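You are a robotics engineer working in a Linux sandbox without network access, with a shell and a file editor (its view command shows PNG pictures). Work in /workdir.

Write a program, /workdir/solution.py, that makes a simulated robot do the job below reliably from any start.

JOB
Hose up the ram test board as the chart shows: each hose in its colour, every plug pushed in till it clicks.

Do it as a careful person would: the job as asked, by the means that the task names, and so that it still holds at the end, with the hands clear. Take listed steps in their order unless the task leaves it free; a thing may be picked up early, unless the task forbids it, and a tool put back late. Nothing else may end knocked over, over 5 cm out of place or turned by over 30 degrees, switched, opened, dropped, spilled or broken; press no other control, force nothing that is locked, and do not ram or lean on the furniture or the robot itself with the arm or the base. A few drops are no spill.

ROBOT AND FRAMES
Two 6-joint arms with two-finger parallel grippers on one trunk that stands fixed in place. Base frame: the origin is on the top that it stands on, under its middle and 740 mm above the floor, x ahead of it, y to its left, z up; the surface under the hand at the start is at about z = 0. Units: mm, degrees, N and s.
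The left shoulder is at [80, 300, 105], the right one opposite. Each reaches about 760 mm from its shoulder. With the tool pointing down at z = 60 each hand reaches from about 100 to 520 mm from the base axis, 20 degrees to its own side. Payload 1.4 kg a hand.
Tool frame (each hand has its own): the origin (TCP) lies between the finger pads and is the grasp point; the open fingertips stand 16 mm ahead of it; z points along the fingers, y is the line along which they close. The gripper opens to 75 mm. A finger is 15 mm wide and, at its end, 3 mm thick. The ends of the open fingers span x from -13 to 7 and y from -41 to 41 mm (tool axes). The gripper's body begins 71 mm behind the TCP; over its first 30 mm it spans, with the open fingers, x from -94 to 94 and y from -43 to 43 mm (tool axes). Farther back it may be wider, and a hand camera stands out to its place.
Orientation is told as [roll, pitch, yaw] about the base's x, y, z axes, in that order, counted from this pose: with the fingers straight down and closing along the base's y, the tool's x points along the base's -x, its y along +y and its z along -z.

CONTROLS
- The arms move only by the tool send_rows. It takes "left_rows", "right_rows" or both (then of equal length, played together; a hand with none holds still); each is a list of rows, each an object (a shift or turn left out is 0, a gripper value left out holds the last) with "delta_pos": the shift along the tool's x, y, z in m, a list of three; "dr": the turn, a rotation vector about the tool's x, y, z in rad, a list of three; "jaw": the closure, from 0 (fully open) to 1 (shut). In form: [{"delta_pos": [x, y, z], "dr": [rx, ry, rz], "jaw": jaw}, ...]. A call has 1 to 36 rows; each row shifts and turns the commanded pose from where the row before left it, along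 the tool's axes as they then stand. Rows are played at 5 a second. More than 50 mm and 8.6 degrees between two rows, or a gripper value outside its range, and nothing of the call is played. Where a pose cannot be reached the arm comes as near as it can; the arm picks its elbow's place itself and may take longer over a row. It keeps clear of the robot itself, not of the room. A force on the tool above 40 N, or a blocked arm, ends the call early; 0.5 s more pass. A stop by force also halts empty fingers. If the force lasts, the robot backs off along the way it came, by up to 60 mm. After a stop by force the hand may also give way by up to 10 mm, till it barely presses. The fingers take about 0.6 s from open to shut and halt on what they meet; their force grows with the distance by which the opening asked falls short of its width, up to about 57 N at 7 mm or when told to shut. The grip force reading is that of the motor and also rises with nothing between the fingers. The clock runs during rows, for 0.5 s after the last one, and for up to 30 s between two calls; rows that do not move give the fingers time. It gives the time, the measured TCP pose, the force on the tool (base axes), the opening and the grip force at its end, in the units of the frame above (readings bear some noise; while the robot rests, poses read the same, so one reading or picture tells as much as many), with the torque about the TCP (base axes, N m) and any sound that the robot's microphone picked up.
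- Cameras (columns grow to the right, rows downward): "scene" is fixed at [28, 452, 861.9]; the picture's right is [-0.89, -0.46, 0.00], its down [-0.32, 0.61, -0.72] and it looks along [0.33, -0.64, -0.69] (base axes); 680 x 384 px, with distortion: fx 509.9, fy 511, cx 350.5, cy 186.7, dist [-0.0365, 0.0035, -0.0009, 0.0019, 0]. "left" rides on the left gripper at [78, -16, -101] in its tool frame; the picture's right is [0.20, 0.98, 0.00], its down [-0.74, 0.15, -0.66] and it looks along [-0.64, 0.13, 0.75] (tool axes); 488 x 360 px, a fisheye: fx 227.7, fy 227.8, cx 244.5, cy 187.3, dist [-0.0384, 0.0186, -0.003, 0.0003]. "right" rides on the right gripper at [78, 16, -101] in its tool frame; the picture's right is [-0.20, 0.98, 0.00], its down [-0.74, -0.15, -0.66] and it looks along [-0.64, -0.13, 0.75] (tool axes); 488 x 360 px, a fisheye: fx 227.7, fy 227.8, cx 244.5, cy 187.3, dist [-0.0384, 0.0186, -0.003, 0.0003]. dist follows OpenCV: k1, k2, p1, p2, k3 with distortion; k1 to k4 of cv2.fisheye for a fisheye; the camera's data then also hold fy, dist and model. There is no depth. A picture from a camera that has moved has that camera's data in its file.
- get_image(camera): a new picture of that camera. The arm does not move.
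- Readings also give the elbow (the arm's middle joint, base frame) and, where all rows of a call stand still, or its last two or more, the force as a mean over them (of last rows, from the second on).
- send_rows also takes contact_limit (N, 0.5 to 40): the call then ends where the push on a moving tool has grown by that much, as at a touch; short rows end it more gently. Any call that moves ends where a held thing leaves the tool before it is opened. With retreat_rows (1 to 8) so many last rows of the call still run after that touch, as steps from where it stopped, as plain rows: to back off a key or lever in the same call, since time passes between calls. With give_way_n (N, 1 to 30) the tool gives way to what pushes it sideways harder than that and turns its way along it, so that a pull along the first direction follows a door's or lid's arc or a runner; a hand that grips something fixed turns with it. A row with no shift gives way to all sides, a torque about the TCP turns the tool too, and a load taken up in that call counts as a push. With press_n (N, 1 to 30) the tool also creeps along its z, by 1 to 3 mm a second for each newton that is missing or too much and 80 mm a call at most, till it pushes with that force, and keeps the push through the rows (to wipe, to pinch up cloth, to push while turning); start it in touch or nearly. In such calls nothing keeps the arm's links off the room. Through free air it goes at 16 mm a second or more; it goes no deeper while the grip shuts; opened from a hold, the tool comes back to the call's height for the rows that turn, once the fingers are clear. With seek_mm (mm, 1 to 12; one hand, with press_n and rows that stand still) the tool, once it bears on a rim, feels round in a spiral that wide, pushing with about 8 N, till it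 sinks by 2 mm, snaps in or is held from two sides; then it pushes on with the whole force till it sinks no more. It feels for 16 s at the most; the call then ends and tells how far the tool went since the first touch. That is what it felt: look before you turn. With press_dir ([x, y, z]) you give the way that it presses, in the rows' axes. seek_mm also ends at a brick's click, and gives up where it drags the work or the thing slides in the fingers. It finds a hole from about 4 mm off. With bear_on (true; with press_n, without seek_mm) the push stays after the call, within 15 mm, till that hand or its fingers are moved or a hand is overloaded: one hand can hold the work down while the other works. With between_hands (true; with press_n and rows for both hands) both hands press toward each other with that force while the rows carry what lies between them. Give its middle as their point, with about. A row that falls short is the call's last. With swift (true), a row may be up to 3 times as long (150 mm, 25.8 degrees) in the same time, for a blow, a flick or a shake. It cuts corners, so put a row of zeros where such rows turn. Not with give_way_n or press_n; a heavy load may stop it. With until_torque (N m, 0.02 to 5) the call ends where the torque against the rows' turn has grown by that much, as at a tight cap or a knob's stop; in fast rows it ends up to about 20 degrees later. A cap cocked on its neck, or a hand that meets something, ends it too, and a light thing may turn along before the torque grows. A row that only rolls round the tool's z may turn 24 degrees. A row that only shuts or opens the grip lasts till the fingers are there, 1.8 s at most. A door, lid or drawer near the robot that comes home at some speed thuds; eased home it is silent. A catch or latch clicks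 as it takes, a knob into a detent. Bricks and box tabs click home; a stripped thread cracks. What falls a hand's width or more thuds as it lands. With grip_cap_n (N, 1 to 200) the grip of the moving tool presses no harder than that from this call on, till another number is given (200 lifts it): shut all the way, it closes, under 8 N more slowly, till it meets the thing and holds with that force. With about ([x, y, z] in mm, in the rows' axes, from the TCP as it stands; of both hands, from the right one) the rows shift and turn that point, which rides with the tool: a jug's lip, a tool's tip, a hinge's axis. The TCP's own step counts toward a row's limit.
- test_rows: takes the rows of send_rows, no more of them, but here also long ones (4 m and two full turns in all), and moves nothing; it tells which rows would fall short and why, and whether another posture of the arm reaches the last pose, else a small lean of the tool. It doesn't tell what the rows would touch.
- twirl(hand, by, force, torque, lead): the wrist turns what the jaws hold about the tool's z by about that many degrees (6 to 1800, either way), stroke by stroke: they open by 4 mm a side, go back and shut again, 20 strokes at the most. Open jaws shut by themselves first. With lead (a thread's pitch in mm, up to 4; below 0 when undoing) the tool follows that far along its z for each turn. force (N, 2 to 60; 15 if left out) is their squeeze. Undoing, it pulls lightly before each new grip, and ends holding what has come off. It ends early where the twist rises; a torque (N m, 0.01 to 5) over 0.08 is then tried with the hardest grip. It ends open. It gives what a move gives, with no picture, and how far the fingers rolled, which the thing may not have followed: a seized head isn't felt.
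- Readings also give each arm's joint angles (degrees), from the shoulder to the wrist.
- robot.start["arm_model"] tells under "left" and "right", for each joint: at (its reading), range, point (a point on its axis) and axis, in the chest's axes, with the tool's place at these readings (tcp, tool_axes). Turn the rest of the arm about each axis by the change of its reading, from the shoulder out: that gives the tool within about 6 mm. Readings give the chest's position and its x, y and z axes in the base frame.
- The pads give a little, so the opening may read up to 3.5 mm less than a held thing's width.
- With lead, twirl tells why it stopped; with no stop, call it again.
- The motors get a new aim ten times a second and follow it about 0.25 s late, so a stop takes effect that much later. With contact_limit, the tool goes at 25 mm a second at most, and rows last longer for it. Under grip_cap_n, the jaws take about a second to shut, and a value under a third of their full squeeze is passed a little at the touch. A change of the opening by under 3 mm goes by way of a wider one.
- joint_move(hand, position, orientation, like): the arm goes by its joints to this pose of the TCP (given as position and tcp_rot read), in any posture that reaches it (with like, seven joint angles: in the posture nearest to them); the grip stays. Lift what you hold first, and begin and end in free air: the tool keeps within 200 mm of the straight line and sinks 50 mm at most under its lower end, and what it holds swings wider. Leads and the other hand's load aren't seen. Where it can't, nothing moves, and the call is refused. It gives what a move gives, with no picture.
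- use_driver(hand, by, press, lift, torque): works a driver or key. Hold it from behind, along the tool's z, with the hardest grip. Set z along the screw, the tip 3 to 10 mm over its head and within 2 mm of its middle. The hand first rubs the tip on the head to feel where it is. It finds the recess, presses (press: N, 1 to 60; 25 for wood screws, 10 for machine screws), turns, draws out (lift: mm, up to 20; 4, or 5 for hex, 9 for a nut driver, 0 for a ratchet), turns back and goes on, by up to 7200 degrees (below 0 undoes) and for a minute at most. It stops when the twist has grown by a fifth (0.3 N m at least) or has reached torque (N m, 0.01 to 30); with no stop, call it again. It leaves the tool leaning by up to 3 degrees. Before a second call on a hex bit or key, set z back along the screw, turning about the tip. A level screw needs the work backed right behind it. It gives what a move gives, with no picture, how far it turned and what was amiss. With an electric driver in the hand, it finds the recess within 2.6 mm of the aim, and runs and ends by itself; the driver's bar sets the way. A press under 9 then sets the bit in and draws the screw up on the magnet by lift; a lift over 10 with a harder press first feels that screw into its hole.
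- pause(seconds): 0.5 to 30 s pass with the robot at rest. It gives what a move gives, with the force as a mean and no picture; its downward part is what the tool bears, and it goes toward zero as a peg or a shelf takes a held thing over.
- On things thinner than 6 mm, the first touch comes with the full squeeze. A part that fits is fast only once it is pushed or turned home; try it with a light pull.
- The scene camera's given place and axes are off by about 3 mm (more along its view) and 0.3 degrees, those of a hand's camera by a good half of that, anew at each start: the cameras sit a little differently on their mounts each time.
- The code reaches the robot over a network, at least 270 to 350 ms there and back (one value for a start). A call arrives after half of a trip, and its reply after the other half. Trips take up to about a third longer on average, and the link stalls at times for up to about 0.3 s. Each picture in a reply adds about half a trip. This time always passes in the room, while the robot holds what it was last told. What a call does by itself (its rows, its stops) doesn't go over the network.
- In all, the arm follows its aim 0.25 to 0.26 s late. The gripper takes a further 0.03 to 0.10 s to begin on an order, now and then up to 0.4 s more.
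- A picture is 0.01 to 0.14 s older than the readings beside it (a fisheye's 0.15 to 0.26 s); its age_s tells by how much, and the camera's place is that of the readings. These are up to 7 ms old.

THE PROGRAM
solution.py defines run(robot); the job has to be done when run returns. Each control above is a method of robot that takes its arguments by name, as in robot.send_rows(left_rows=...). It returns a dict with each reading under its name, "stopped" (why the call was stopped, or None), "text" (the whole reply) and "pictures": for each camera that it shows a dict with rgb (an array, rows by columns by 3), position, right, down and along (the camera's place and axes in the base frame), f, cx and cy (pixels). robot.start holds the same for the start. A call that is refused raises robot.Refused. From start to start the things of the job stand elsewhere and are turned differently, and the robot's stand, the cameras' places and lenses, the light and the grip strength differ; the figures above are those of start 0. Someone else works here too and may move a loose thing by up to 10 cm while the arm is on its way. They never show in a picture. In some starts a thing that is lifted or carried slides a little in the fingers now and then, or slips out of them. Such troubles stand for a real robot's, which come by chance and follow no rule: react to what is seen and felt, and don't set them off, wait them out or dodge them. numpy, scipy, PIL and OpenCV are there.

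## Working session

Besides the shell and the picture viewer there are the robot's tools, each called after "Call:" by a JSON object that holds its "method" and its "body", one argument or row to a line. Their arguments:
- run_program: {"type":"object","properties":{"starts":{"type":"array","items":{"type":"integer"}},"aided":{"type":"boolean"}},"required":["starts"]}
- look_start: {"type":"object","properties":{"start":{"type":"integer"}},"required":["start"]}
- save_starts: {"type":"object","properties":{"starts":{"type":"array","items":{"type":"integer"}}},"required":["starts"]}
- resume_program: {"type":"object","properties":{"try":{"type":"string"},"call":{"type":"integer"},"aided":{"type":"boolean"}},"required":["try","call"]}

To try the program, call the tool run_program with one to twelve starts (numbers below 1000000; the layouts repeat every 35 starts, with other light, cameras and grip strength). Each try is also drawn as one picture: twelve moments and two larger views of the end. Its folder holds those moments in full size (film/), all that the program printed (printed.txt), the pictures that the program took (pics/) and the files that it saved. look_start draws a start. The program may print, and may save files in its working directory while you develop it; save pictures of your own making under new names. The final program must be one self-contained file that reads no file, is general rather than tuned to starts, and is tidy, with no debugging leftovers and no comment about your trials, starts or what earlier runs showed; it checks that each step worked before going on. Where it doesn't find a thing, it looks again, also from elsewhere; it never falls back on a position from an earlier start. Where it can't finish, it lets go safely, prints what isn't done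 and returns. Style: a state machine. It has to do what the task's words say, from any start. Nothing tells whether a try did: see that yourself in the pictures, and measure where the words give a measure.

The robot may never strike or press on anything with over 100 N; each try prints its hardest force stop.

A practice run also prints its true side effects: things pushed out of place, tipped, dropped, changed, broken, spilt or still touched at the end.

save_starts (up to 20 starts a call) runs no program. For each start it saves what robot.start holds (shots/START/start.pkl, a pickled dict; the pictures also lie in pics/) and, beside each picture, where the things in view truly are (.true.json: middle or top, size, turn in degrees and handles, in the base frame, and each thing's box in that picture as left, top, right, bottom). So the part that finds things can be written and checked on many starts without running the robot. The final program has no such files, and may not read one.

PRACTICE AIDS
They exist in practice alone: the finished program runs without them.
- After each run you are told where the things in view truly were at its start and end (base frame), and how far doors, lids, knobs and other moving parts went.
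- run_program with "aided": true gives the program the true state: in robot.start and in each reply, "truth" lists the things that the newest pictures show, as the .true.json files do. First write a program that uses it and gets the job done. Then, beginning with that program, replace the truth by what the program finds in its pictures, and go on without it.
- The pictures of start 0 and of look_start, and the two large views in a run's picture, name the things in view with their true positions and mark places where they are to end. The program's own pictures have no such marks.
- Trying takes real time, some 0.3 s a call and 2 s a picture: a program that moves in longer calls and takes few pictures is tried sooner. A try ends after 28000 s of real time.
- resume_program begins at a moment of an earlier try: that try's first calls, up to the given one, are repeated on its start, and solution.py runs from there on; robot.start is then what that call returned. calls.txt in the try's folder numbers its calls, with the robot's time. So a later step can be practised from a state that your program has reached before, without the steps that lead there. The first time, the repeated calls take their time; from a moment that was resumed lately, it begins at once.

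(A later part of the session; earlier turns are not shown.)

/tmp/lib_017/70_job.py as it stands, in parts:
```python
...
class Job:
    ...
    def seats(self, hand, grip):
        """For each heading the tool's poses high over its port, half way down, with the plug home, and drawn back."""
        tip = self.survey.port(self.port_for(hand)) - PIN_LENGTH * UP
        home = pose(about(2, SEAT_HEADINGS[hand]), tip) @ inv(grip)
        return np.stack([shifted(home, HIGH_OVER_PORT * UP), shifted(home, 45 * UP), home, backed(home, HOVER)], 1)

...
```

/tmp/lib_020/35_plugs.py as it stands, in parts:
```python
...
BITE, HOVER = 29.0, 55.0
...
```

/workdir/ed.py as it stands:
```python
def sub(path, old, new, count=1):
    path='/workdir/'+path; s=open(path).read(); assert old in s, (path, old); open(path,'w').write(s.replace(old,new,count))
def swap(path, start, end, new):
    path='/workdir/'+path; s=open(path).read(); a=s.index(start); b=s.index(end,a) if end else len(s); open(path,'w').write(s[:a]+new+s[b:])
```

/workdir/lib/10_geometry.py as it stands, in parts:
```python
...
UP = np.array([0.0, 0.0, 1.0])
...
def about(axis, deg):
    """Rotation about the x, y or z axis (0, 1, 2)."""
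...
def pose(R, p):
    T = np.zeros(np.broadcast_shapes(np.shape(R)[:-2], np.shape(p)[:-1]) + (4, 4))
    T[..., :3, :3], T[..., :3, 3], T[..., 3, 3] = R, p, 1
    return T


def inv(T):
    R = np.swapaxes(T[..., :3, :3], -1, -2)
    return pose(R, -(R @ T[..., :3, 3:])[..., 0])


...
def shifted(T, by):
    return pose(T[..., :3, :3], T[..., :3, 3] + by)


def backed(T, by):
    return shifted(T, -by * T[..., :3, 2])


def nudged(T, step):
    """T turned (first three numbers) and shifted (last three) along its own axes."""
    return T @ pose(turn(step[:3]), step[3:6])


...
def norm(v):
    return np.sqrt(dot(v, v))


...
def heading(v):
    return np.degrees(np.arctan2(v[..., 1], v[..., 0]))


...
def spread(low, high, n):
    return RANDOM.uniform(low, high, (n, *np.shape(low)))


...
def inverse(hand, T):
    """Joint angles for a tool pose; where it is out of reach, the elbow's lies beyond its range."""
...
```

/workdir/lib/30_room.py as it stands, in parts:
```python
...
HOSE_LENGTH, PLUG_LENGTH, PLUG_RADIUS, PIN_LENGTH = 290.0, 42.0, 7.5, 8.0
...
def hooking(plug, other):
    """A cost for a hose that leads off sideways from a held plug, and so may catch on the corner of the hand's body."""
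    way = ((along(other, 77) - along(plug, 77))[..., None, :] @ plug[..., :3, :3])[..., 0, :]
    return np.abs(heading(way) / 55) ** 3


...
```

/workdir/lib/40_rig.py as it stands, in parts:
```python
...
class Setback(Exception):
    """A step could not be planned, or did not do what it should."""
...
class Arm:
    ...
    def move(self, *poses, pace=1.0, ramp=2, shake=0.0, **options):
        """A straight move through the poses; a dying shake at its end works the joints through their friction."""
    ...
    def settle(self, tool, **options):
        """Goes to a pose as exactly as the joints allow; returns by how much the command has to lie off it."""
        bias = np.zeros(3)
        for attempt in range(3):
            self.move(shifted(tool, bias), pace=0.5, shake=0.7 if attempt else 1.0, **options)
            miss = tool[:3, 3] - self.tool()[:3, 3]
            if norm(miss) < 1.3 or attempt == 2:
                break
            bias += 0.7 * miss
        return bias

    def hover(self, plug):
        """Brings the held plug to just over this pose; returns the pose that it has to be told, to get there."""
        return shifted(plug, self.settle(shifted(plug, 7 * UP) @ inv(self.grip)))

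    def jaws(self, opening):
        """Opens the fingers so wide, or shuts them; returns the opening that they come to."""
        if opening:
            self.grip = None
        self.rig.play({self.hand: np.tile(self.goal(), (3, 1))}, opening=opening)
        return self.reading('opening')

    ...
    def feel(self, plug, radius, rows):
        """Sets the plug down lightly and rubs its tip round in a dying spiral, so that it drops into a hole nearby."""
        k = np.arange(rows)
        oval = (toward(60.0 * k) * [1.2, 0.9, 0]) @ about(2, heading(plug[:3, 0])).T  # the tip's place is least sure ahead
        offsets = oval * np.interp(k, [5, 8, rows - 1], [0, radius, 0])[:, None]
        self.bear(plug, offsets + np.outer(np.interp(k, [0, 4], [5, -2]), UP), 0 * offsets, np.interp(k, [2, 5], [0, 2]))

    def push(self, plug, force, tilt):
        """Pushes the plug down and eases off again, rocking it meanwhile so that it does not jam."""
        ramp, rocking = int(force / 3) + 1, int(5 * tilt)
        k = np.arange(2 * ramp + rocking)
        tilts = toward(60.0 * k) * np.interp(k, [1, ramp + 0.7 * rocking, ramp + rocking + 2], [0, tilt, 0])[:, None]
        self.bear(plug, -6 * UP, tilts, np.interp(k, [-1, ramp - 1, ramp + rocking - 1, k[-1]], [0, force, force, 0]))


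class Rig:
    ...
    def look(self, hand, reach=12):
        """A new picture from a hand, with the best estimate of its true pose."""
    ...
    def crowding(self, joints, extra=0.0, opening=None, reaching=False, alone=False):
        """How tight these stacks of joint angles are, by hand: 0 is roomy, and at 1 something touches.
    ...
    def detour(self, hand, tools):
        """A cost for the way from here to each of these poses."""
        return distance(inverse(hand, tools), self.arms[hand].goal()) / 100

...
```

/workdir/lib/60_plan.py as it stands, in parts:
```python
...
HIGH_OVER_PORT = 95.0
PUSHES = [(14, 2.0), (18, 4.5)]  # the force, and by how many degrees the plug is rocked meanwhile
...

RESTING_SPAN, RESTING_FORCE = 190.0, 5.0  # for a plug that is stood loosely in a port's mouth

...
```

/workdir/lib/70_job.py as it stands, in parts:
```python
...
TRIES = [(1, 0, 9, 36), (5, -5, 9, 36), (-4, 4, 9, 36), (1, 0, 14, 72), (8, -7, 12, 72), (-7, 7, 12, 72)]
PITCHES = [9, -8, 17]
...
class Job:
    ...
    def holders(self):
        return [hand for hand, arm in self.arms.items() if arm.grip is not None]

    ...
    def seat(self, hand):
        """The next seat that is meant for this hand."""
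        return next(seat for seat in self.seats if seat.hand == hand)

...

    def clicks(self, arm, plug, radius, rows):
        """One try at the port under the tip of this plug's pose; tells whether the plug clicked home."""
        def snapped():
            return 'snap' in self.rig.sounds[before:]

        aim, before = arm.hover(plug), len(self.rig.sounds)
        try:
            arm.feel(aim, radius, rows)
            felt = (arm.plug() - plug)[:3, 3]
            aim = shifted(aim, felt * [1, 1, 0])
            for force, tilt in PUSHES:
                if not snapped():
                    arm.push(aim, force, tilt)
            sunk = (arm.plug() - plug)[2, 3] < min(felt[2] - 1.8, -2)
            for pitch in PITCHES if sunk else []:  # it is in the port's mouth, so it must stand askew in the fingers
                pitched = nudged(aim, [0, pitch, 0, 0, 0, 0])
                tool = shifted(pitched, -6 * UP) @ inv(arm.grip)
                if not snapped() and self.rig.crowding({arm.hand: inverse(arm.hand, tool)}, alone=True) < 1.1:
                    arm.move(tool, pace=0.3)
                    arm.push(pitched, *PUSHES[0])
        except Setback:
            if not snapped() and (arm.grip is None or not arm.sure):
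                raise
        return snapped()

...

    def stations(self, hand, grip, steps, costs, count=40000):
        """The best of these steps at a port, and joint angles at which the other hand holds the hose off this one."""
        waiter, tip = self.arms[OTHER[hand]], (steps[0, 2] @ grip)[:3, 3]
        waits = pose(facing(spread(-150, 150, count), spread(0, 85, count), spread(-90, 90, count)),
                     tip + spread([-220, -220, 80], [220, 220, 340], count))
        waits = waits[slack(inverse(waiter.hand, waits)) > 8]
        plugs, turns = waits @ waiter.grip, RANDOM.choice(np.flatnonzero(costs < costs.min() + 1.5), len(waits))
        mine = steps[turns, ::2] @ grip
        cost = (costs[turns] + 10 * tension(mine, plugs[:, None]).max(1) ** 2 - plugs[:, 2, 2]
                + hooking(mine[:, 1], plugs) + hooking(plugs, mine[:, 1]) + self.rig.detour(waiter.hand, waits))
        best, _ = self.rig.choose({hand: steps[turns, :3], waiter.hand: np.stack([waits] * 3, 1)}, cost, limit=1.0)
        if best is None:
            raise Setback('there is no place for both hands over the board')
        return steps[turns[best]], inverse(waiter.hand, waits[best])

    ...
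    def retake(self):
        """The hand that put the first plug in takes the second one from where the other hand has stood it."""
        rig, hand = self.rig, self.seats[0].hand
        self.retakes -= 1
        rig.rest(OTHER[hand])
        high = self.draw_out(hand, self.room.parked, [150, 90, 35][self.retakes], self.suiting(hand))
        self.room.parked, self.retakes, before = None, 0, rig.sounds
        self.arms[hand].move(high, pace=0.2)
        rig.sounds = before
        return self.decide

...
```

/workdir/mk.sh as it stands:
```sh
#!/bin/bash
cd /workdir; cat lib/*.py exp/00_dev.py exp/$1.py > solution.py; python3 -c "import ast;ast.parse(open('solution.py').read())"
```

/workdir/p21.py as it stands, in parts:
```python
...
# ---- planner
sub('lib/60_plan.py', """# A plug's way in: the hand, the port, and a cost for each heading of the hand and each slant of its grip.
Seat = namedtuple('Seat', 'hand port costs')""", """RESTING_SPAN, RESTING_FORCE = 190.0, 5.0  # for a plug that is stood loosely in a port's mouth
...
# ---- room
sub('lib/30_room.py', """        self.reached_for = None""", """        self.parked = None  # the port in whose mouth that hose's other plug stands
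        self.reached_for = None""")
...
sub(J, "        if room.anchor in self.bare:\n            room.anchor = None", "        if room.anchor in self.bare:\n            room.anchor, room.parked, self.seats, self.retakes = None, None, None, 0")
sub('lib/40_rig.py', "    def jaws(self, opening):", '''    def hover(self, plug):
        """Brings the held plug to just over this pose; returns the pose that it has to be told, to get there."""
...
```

```bash
cd /workdir; sed -n 335,342p lib/70_job.py; cat mock.py | head -150; grep -n -E "PORT|felt|push|STATE|SETBACK|wait at" runs/021_start184/log.txt | cut -c1-200 | head -60
```

```text
        if not self.holds_well(holder):
            return 0.0
        seats = self.seat(holder), self.seat(OTHER[holder])
        near, far = (self.survey.port(seat.port) for seat in seats)
        finals = [HEADINGS[seat.costs.min(1).argmin()] for seat in seats]
        return (twist(plugs, headings, finals, heading(far - near)) / 130) ** 2

    def meeting(self, holder, grip, tilt, count=40000):
"""Kinematic mock: no pictures, the survey learns the true board at once."""
import sys,os,pickle,json,glob,runpy,numpy as np
st=int(sys.argv[1]); os.makedirs(f'/tmp/mock_start{st}',exist_ok=True); os.chdir(f'/tmp/mock_start{st}')
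if os.path.exists('log.txt'): os.remove('log.txt')
G={}; exec(compile(open("/workdir/solution.py").read(),"/workdir/solution.py","exec"),G); globals().update({k:v for k,v in G.items() if not k.startswith('__')})
BOARDS={**{k:(230,-120) for k in(7,34)},28:(228,-166),29:(242,-22),8:(284,-169),26:(284,-169),0:(385,-270),30:(385,-270),6:(385,-215),33:(385,-215),18:(340,-226),**{k:(383,-70) for k in(4,21,24,32)},31:(380,-120),**{k:(338,-122) for k in(16,17,25)},1:(336,-166)}
B=BOARDS.get(st%35,(385,30))
class Mock:
    class Refused(Exception): pass
    def __init__(s):
        s.start=pickle.load(open(f'/workdir/shots/{st%35}/start.pkl','rb')); s.t=0
        s.start['truth']=list({(t['name'],tuple(t['centre'])):t for f in glob.glob(f'/workdir/shots/{st%35}/pics/*.true.json') for t in json.load(open(f))['things']}.values())
        s.T={h:forward(h,np.delete(s.start[h+'_joint angles'],2)) for h in SIDE}; s.o={h:75 for h in SIDE}
        s.M={h:inv(s.T[h])@Picture(s.start['pictures'][h]).T for h in SIDE}
    def rep(s):
        r=dict(s.start,t=round(s.t,1),stopped=None,text='',pictures={})
        for h in SIDE: r[h+'_joint angles']=np.insert(inverse(h,s.T[h]),2,0).tolist(); r[h+'_opening']=s.o[h]; r[h+'_position']=s.T[h][:3,3].tolist()
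        return r
    def send_rows(s,**kw):
        for h in SIDE:
            rows=kw.get(h+'_rows',[]); assert len(rows)<=36
            for r in rows:
                d=np.array(r.get('delta_pos',[0,0,0]))*1000; a=np.degrees(r.get('dr',[0,0,0])); assert norm(d)<50 and norm(a)<8.6,(d,a)
                s.T[h]=nudged(s.T[h],np.r_[a,d])
                if slack(inverse(h,s.T[h]))<-2: log('LIMIT',h,inverse(h,s.T[h]))
                if 'jaw' in r: assert 0<=r['jaw']<=1; s.o[h]=max(75*(1-r['jaw']),13.5)
            n=len(rows) or locals().get('n',0)
        s.t+=.8+.2*n; r=s.rep()
        fault(s,r)
        if sys._getframe(5).f_code.co_name=='push' or sys._getframe(4).f_code.co_name=='push': r['heard']='snap'
        return r
    def joint_move(s,**kw): s.t+=1; return s.rep()
    def pause(s,seconds): s.t+=seconds; return s.rep()
    def get_image(s,camera):
        p=dict(s.start['pictures'][camera]); s.t+=.4
        if camera in SIDE:
            T=s.T[camera]@s.M[camera]; p.update(position=T[:3,3],right=T[:3,0],down=T[:3,1],along=T[:3,2],rgb=p['rgb']*0+100)
        return dict(stopped=None,pictures={camera:p},truth=s.start['truth'])
def learn(self,hand,q,picture,free,reach):
    picture.T=self.camera(hand,q,self.x); uv=picture.project(PORT_POINTS[free]+[*B,0]); n=int(((uv[:,1]>5)&(uv[:,1]<150)&(abs(uv[:,0]-244)<190)).sum())
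    if n<(7 if reach>100 else 3): return 0
    self.x[:2]=B; return n
Survey.wobble=0; Survey.learn=learn
if os.path.exists('/workdir/mock_extra.py'): exec(open('/workdir/mock_extra.py').read())
m=Mock(); run(m); print('mock ok',st,round(m.t))
1:[0 0] STATE find_board ('black', 'OUT', 'P') [] 
2:[4 14] STATE calibrate ('black', 'OUT', 'P') [] 
3:[21 69] STATE calibrate ('black', 'OUT', 'P') [] 
5:[41 143] STATE pick ('blue', 'TAIL1', 'A1') [] 
11:[52 181] STATE hand_over ('blue', 'TAIL1', 'A1') ['right'] 
19:[66 234] STATE plug_first ('blue', 'TAIL1', 'A1') ['left', 'right'] 
20:[66 234]   wait at [198.4 -18.2  77.1] axis [-0.4  0.2  0.9] tension 0.06 hard 9@43 left [ 20.  11. 124.  -1.  44. -34.] tcp [438.  65.  62.] slack 42; right [ 27.   5. 112.  12. 100. -17.] tcp [ 4
21:[74 263]   PORT TAIL1 left hd -75 slant 61 hover [ 0.6 -0.3  6.4] lean [0.7 0.5] op 13.3  truth [ 5.8 -0.5  1.6] z 70.0 tilt 2 | hard 14@43 left [ 21.  10. 121.   3.  45. -34.] tcp [439.  62.  82.]
22:[75 272]    felt 9 [-3.2 -1.6 -3.7] lean [1.1 1.2] op 13.3 
23:[76 276]    push 14 [-3.5 -0.9 -8.3] lean [0.6 0.1] op 13.3 snap
24:[78 280] STATE plug_second ('blue', 'TAIL1', 'A1') ['right'] TAIL1
25:[85 300]   PORT B2 right hd 70 slant 64 hover [-0.6 -0.6  7. ] lean [ 0.2 -0.1] op 15.0  truth [-2.3  0.3  1. ] z 72.0 tilt 1 | right [ 20. -10. 145.  -8.  46. -28.] tcp [326. -94.  80.] slack 30; 
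26:[86 309]    felt 9 [-0.  -0.7 -4.4] lean [ 0.4 -0.1] op 15.0 
27:[88 313]    push 7 [ 1.3  0.2 -5.4] lean [-0.5 -0.5] op 15.0  truth [-2.6 -1.   1.4] z 60.0 tilt 3
28:[90 317] STATE retake ('blue', 'TAIL1', 'A1') [] TAIL1
34:[101 358] STATE plug_second ('blue', 'TAIL1', 'A1') ['left'] TAIL1
35:[108 377]   PORT A1 left hd 5 slant 61 hover [ 0.4 -0.1  7.1] lean [ 0.4 -0.4] op 15.1  truth [-0.2  0.4  0.9] z 72.0 tilt 1 | left [ 67.   3. 126.  22. 147.  57.] tcp [323.  42.  76.] slack 31; cr
36:[109 386]    felt 9 [ 0.2 -1.  -3.1] lean [ 0.6 -0.1] op 15.1 
37:[110 390]    push 14 [-0.6 -0.9 -9.5] lean [ 1.2 -0. ] op 15.1 snap
39:[112 394] STATE pick ('orange', 'NOSE1', 'B1') [] 
42:[121 431]   SETBACK pick the orange plug is not where it was expected line [1530, 1959, 1489] ['inspect', 'inspect']
43:[121 431] STATE pick ('orange', 'NOSE1', 'B1') [] 
49:[133 476] STATE hand_over ('orange', 'NOSE1', 'B1') ['right'] 
57:[145 524] STATE plug_first ('orange', 'NOSE1', 'B1') ['left', 'right'] 
58:[145 524]   wait at [ 137.4 -123.2   86.6] axis [-0.4  0.3  0.9] tension 0.00 hard 8@0 soft 7@14 left [ 71.  25.  99.  58. 151.  92.] tcp [323.  -1.  62.] slack 26; right [ 21.   8. 113.  -1.  61. 
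59:[154 558]   PORT B1 left hd 20 slant 61 hover [0.9 0.8 5.6] lean [ 0.3 -0.5] op 13.2  truth [-1.8 -0.1  1.4] z 71.0 tilt 1 | soft 6@14 left [ 70.  24.  97.  60. 151.  91.] tcp [326.   0.  80.] slac
60:[155 567]    felt 9 [ 1.6 -1.  -3.4] lean [0.3 0.2] op 13.2 
61:[156 572]    push 14 [ 1.  -0.7 -9.3] lean [ 1.  -0.7] op 13.2 snap
62:[158 575] STATE plug_second ('orange', 'NOSE1', 'B1') ['right'] B1
63:[167 616]   PORT OUT right hd -3 slant 61 hover [ 1.4 -7.   8.5] lean [-0.4  4.9] op 15.2  truth [-0.9 -1.5  0.6] z 73.0 tilt 5 | right [ 74.  51.  55.  48. 147.  60.] tcp [311. 190.  83.] slack 31
64:[168 625]    felt 9 [ 1.8 -6.8 -0.2] lean [-0.9  4.8] op 15.2 
65:[170 629]    push 7 [ 3.7 -8.   0.8] lean [-1.2  2.8] op 15.2  truth [-2.  -0.7  0.2] z 65.0 tilt 3
66:[172 633] STATE retake ('orange', 'NOSE1', 'B1') [] B1
69:[181 670]   SETBACK retake the orange plug is not where it was expected line [1771, 1759, 1959, 1489] ['draw_out', 'inspect', 'inspect']
70:[181 670] STATE retake ('orange', 'NOSE1', 'B1') [] B1
73:[189 701]   SETBACK retake the orange plug is not where it was expected line [1771, 1759, 1959, 1489] ['draw_out', 'inspect', 'inspect']
74:[189 701] STATE retake ('orange', 'NOSE1', 'B1') [] B1
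77:[197 732]   SETBACK retake the orange plug is not where it was expected line [1771, 1759, 1959, 1489] ['draw_out', 'inspect', 'inspect']
78:[197 732] STATE unplug ('orange', 'NOSE1', 'B1') [] B1
```

```bash
cd /workdir; for s in 203 238; do echo == $s; grep -n -E "PORT|felt|push|STATE|SETBACK|wait at" runs/021_start$s/log.txt | cut -c1-170 | tail -32 | head -22; done; cat mock_extra.py
```

```text
== 203
35:[106 386] STATE hand_over ('blue', 'TAIL2', 'A2') ['left'] 
43:[118 432] STATE plug_first ('blue', 'TAIL2', 'A2') ['left', 'right'] 
44:[118 432]   wait at [155.2  25.1  75.8] axis [0.1 0.3 1. ] tension 0.05 hard 9@0 left [ 62.  24. 110. -15.  79.  -6.] tcp [ 287. -184.   61.] slack 65; right [-25.  -9
45:[127 468]   PORT TAIL2 left hd -72 slant 61 hover [19.4  5.8 30.9] lean [-12.9  -2.9] op 13.0  truth [-2.1  1.9  5.7] z 98.0 tilt 11 | hard -18@0 left [ 63.  24. 119. 
46:[128 477]    felt 9 [16.   6.4 16. ] lean [-11.6  -2.9] op 13.0 
47:[130 481]    push 14 [26.3  9.   3.4] lean [-10.1  -2.3] op 13.0  truth [-2.6  2.4  4.9] z 70.0 tilt 7
48:[132 490]    push 18 [24.   9.5  1.9] lean [-9.4 -2.1] op 13.0  truth [-1.5  2.2  6.4] z 70.0 tilt 7
49:[137 502]   PORT TAIL2 left hd -73 slant 61 hover [19.1  5.7 28.3] lean [-14.9  -2.3] op 13.0  truth [-2.5  1.2  5.5] z 95.0 tilt 11 | hard -20@43 left [ 63.  24. 121.
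50:[138 511]    felt 9 [19.8  5.  15.8] lean [-14.5  -2.4] op 13.0 
51:[140 516]    push 14 [28.4  8.6 13.7] lean [-14.   -1.7] op 13.0  truth [-2.7  1.4  4.9] z 80.0 tilt 10
52:[142 524]    push 18 [30.6  7.4 10.9] lean [-13.3  -1.8] op 13.0  truth [-2.6  0.9  4.7] z 77.0 tilt 9
53:[147 538]   PORT TAIL2 left hd -73 slant 61 hover [11.6  5.1 26. ] lean [-6.  -2.3] op 13.0  truth [-1.3  1.7  5.1] z 93.0 tilt 3 | hard -5@0 left [ 63.  23. 113. -12.
54:[148 546]    felt 9 [12.3  6.1 16.4] lean [-6.1 -2.3] op 13.0 
55:[150 551]    push 14 [24.7  8.7  2.6] lean [-4.5 -2.1] op 13.0  truth [-1.5  1.2  6.5] z 71.0 tilt 3
56:[152 560]    push 18 [24.2  8.7  4.4] lean [-4.6 -2.3] op 13.0  truth [-1.9  1.6  4.7] z 71.0 tilt 4
57:[157 572]   PORT TAIL2 left hd -73 slant 61 hover [15.4  5.1 27.1] lean [-9.8 -2.2] op 13.0  truth [-1.6  2.   4.3] z 93.0 tilt 5 | hard -5@0 left [ 63.  23. 116. -20.
58:[159 588]    felt 14 [14.   5.1 14. ] lean [-9.2 -2.2] op 13.0 
59:[161 593]    push 14 [24.   9.4  5.3] lean [-8.5 -2.1] op 13.0  truth [-1.9  2.2  4.9] z 72.0 tilt 3
60:[163 602]    push 18 [23.7  9.   2.5] lean [-8.1 -2.1] op 13.0  truth [-2.   1.7  4.8] z 69.0 tilt 3
61:[168 614]   PORT TAIL2 left hd -73 slant 61 hover [19.   4.2 27.1] lean [-15.9  -2. ] op 13.0  truth [-2.2  1.5  4.7] z 93.0 tilt 8 | hard -21@43 left [ 63.  25. 121. 
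62:[170 630]    felt 12 [18.6  2.8 15. ] lean [-15.3  -1.7] op 13.0 
63:[172 635]    push 14 [26.7  5.2 14.9] lean [-15.   -1.4] op 13.0  truth [-2.4  2.1  4.9] z 81.0 tilt 6
== 238
35:[108 394] STATE hand_over ('blue', 'TAIL2', 'A2') ['left'] 
43:[119 438] STATE plug_first ('blue', 'TAIL2', 'A2') ['left', 'right'] 
44:[119 438]   wait at [124.3  60.  104.2] axis [-0.1  0.1  1. ] tension 0.00 hard 9@0 left [ 62.  25. 110. -15.  79.  -6.] tcp [ 287. -185.   61.] slack 65; right [-17. 
45:[128 470]   PORT TAIL2 left hd -72 slant 61 hover [16.9  7.8 31.2] lean [-11.9  -2.9] op 13.2  truth [-1.1  1.9  5.3] z 98.0 tilt 11 | hard -14@0 left [ 63.  24. 118. 
46:[129 478]    felt 9 [17.6  8.3 21.6] lean [-11.8  -3. ] op 13.2 
47:[131 483]    push 14 [26.2 10.1  1.6] lean [-9.3 -1.2] op 13.2  truth [-1.5  1.3  4.6] z 68.0 tilt 7
48:[133 491]    push 18 [25.6  9.6  0.4] lean [-8.8 -1.5] op 13.2  truth [-1.   1.9  3.9] z 66.0 tilt 7
49:[138 504]   PORT TAIL2 left hd -72 slant 61 hover [17.2  4.4 29. ] lean [-14.3  -2. ] op 13.2  truth [-1.5  2.3  4.6] z 95.0 tilt 12 | hard -14@43 left [ 63.  24. 119.
50:[139 512]    felt 9 [19.3  7.5 21.2] lean [-14.5  -2.4] op 13.2 
51:[141 517]    push 14 [28.5  8.  10.5] lean [-13.   -1.4] op 13.2  truth [-0.8  2.   5.1] z 77.0 tilt 10
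52:[143 526]    push 18 [27.7  8.8 11.8] lean [-13.   -1.5] op 13.2  truth [-1.   1.6  3.7] z 77.0 tilt 10
53:[148 539]   PORT TAIL2 left hd -72 slant 61 hover [11.3  6.6 26.8] lean [-5.7 -2.4] op 13.2  truth [-1.3  2.   4.3] z 93.0 tilt 4 | hard -4@0 left [ 63.  23. 112. -11.
54:[149 547]    felt 9 [12.7  8.3 19.2] lean [-6.2 -2.8] op 13.2 
55:[151 552]    push 14 [24.1 12.5  3.3] lean [-4.2 -1.8] op 13.2  truth [-1.1  2.   4.8] z 70.0 tilt 3
56:[153 560]    push 18 [23.2 12.6  2.8] lean [-4.1 -2.2] op 13.2  truth [-0.5  1.1  5.3] z 70.0 tilt 3
57:[158 573]   PORT TAIL2 left hd -72 slant 61 hover [13.8  6.2 26.7] lean [-8.9 -2.2] op 13.2  truth [-1.6  2.1  4.5] z 93.0 tilt 6 | hard -3@0 left [ 63.  23. 115. -19.
58:[160 589]    felt 14 [15.7  7.4 19.5] lean [-9.4 -2.4] op 13.2 
59:[162 594]    push 14 [26.2 10.3  3.6] lean [-7.9 -1.4] op 13.2  truth [-0.9  0.8  4.7] z 70.0 tilt 4
60:[164 602]    push 18 [24.9 10.7  3.2] lean [-7.7 -1.6] op 13.2  truth [-0.6  0.8  4. ] z 69.0 tilt 4
61:[169 615]   PORT TAIL2 left hd -73 slant 61 hover [19.   4.5 27.6] lean [-15.6  -2. ] op 13.2  truth [-1.9  1.9  5.2] z 94.0 tilt 11 | hard -18@43 left [ 63.  25. 120.
62:[171 631]    felt 12 [20.4  7.3 18.6] lean [-15.8  -2.2] op 13.2 
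63:[173 636]    push 14 [28.3  8.5 14.2] lean [-14.6  -1.2] op 13.2  truth [-1.   1.7  4.5] z 80.0 tilt 10
# oracle world for the kinematic mock
W={'loose':[], 'free':None}
for t in {tuple(t['centre']):t for t in Mock().start['truth'] if t['name'].endswith('air hose')}.values():
    c=np.array(t['corners'],float); i,j=np.unravel_index(norm(c[:,None]-c).argmax(),(4,4)); ax=unit((c[j]-c[i])*[1,1,0])
    if not any(h[0]==t['name'].split()[0] and norm(h[1][0][:3,3]+h[1][1][:3,3]-c[i]-c[j])<25 for h in W['loose']):
        W['loose'].append((t['name'].split()[0],[plug_pose(c[i]*[1,1,0]+7.5*UP-11*ax,ax),plug_pose(c[j]*[1,1,0]+7.5*UP+11*ax,-ax)]))
def world(colour):
    J=G['JOB']; out=[p for c,ps in W['loose'] if c==colour for p in ps]
    if J.rig.dangling: a=J.arms[J.rig.dangling]; out.append(pose(np.eye(3),hanging(a.tool()@a.grip,np.array([30,-45,15]))[0]))
    if J.room.reached_for: out.append(pose(np.eye(3),J.room.seated(J.room.reached_for)[:3,3]))
    if W['free'] is not None and colour==J.colour: out.append(W['free'])
    return out
def find_plugs(pictures,colour,points,axes,count,level=False):
    return [(0.9,p) for p in world(colour) if len(points) and norm((points-along(p,31))[:,:2 if len(pictures)==1 else 3]).min()<6]
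G['find_plugs']=find_plugs; G['_refine']=lambda pictures,colour,plug,level=False: plug; G['score_of']=lambda *a: 0.9; G['clutter']=lambda *a: 0
_t=G['_take']
def _take(self,hand,plug,*a):
    _t(self,hand,plug,*a); W['loose']=[h for h in W['loose'] if min(norm(p[:3,3]-plug[:3,3]) for p in h[1])>1]; W['free']=None
G['_take']=_take
G['_trace']=lambda pictures,colour,plug: along(plug,np.linspace(42,154,25)[:,None])+np.linspace(0,1,25)[:,None]**2*np.random.normal(0,12,3)
FAULT=os.environ.get('FAULT',''); W['n']=0; W['bare']=set()
def fault(s,r):
    J=G['JOB']; tag=G['TAG'][0]
    for h in SIDE:
        if tag=='pick' and s.o[h]==13.5 and J.arms[h].grip is None and min(norm(along(p,29)-s.T[h][:3,3]) for p in world(J.colour))>30: s.o[h]=r[h+'_opening']=4.6
    if tag=='plug_second' and J.holders() and len(J.room.links)==2 and not W['n']:
        h=J.holders()[0]
        if FAULT=='slip': W['n']=1; s.o[h]=r[h+'_opening']=0
        if FAULT=='slide': W['n']=1; s.o[h]=r[h+'_opening']=4.6
        if FAULT=='pop': W['n']=1; r['heard']='pop'; W['bare']={J.room.links[0][0]}
def _is_bare(picture,port):
    J=G['JOB']; i=norm(apply(J.survey.board(),PORT_POINTS)-port).argmin(); name=list(PORTS)[i]
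    if J.room.free[i]: W['bare'].discard(name)
    return J.room.free[i] or name in W['bare']
G['_is_bare']=_is_bare
_up=Job.unplug
def unplug(self): W['bare']=set(); return _up(self)
Job.unplug=unplug
G['shares']=lambda rgb:None; G['pickle']=type('P',(),{'dump':staticmethod(lambda *a:None)}); G['PATIENCE']=5
if len(W['loose'])!=5: print('hoses known',[h[0] for h in W['loose']])
```

```bash
cd /workdir; cat > /tmp/e.py <<'EOF'
from ed import *
sub('lib/30_room.py', """    return np.abs(heading(way) / 55) ** 3
""", """    aside = heading(way + np.maximum(way[..., 2:], 0) * [0.35, 0, 0])
    return np.minimum(np.abs(aside) / 55, 1.7) ** 3
""")
sub('lib/40_rig.py', "            bias += 0.7 * miss\n", "            bias += 0.7 * np.clip(miss, -9, 9)\n")
sub('lib/60_plan.py', "RESTING_SPAN, RESTING_FORCE = 190.0, 5.0", "RESTING_SPAN, RESTING_FORCE = 190.0, 7.0")
swap('lib/70_job.py', "    def clicks(self", "    def stations(self", '''    def clicks(self, arm, plug, aim, radius, rows):
        """One try at the port under the tip of this plug's pose; tells whether the plug clicked home."""
        def snapped():
            return 'snap' in self.rig.sounds[before:]

        before = len(self.rig.sounds)
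        try:
            arm.feel(aim, radius, rows)
            felt = (arm.plug() - plug)[:3, 3]
            aim = shifted(aim, felt * [1, 1, 0])
            for force, tilt in PUSHES:
                if not snapped():
                    arm.push(aim, force, tilt)
            sunk = (arm.plug() - plug)[2, 3] < min(felt[2] - 1.8, -2)
            for pitch in PITCHES if sunk else []:  # it is in the port's mouth, so it must stand askew in the fingers
                pitched = nudged(aim, [0, pitch, 0, 0, 0, 0])
                tool = shifted(pitched, -6 * UP) @ inv(arm.grip)
                if not snapped() and self.rig.crowding({arm.hand: inverse(arm.hand, tool)}, alone=True) < 1.1:
                    arm.move(tool, pace=0.3)
                    arm.push(pitched, *PUSHES[0])
        except Setback:
            if not snapped() and (arm.grip is None or not arm.sure):
                raise
        return snapped()

    def stands(self, arm, plug, aim, radius, rows):
        """One try with a push too light for the click; tells whether the plug sank into the port's mouth."""
        arm.feel(aim, radius, rows)
        arm.push(shifted(aim, (arm.plug() - plug)[:3, 3] * [1, 1, 0]), RESTING_FORCE, PUSHES[0][1])
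        return (arm.plug() - plug)[2, 3] < -2.5

    def enters(self, arm, mouth, attempt):
        """Makes attempts at a port, each with its own aim, unless the hose holds the hand back; tells whether one worked."""
        for ahead, pitch, radius, rows in TRIES:
            plug = mouth @ pose(about(1, pitch), [ahead, 0, 0])
            aim = arm.hover(plug)
            if norm((arm.plug() - plug)[:3, 3]) > 22:
                break
            if attempt(arm, plug, aim, radius, rows):
                return True
            arm.move(shifted(arm.tool(), (PIN_LENGTH + 10) * UP), pace=0.3)
        return False

    def push_in(self, hand, home):
        """Brings the plug down to its seat: till it clicks in a port of its own, or else loosely. Then the hand lets go."""
        arm, room, port = self.arms[hand], self.room, self.seat(hand).port
        arm.move(shifted(home, 30 * UP), pace=0.6, shake=0.5)
        self.rig.look(hand)
        loosely = port not in self.hoses[0]
        if not self.enters(arm, pose(about(2, heading(home[:3, 2])), self.survey.port(port)),
                           self.stands if loosely else self.clicks):
            for holder in self.holders():
                self.arms[holder].sure = False
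            arm.barred = np.vstack([arm.barred, inverse(hand, home)])
            arm.move(shifted(home, HIGH_OVER_PORT * UP), pace=0.6)
            raise Setback(f'the plug does not go into {port}')
        if loosely:
            room.parked, self.retakes = port, 2
        else:
            self.bare.discard(port)
            if room.anchor:
                room.links.append(self.hoses.pop(0)[1:])
                self.missing, self.checked, self.retakes, self.setbacks = None, False, 0, 0
            room.anchor = None if room.anchor else port
        self.seats = self.seats[1:]
        arm.jaws(26)
        arm.move(backed(arm.tool(), HOVER), pace=0.5)

''')
sub('lib/70_job.py', "[150, 90, 35][self.retakes]", "35 if self.retakes else 60")
sub('lib/70_job.py', """+ hooking(mine[:, 1], plugs) + hooking(plugs, mine[:, 1]) + self.rig.detour(waiter.hand, waits))""",
 """+ hooking(mine[:, 1], plugs) + hooking(plugs, mine[:, 1]) + self.rig.detour(waiter.hand, waits)
                + self.setbacks * spread(0, 0.3, len(waits)))""")
EOF
PYTHONPATH=. python3 /tmp/e.py && ./mk.sh em && cat q64.py && time ./mk_all.sh 28 7 0 3
```

```text
from snap import *
import re
for run,s in [(21,203),(21,238),(21,209),(21,175),(20,103),(20,169),(20,114),(20,168)]:
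    d=rundir(run,s)
    for l in open(d+'/log.txt'):
        if 'STATE plug_first' in l:
            n=int(l[1:].split()[0]); job=snap(run,s,n); hand=job.seats[0].hand
            if run==20: job.seats=[t._replace(leading=leading_costs(job.room,t.port,job.seats[1-i].port,i==1)) for i,t in enumerate(job.seats)]
            try: st,wait=job.stations(hand,job.arms[hand].grip,*job.seatings(hand))
            except Setback: print(run,s,n,'none'); continue
            o=job.arms[OTHER[hand]]; P=forward(o.hand,wait)@o.grip; H=st[2]@job.arms[hand].grip; out=''
            for a,b in ((H,P),(P,H)):
                v=apply(inv(a),along(b,77))-[0,0,77]; out+=f' az {heading(v):4.0f} el {np.degrees(np.arcsin(v[2]/norm(v))):4.0f}'
            q={hand:inverse(hand,st[:3]),o.hand:np.stack([wait]*3)}
            print(run,s,n,hand,job.seats[0].port,f'hd {heading(st[2,:3,2]):.0f}',out,f'd {norm(v):.0f} ten {tension(st[:3]@job.arms[hand].grip,P[None]+0*st[:3]).max():.2f} crowd {job.rig.crowding(q).max():.2f}',(P[:3,3]-H[:3,3]).round(),P[2,2].round(2))
28:  pH12pH12RT2pHLGH12pHHLGH12pH12CF [360 1238] END left 0 real 139 cpu 139
7:  pHLGH12pHLGH12RT2pHLGH12pHLGH12pH12CF [403 1382] END left 0 real 241 cpu 236
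0:  pH12RT2pH12pH12pH12pH12CF [294 977] END left 0 real 77 cpu 76
3:  pH12pHLGH12pH12pH12pH12CF [313 1031] END left 0 real 133 cpu 132
real	5m51.540s
user	9m37.580s
sys	0m5.505s
```

```bash
cd /workdir; for r in 018 019 020 021; do echo $r $(ls -d runs/${r}_start* | sed 's/.*start//' | awk '{printf "%s(%d) ", $1, $1%35}'); done; ./mk.sh e9
```

```text
018 70(0) 72(2) 74(4) 75(5) 76(6) 77(7) 78(8) 79(9) 83(13) 86(16) 98(28) 99(29)
019 112(7) 134(29) 16(16) 39(4) 48(13) 53(18) 61(26) 62(27) 65(30) 67(32) 69(34) 98(28)
020 103(33) 104(34) 105(0) 107(2) 110(5) 114(9) 122(17) 126(21) 133(28) 147(7) 168(28) 169(29)
021 175(0) 177(2) 179(4) 182(7) 184(9) 191(16) 203(28) 205(30) 209(34) 217(7) 238(28) 244(34)
```

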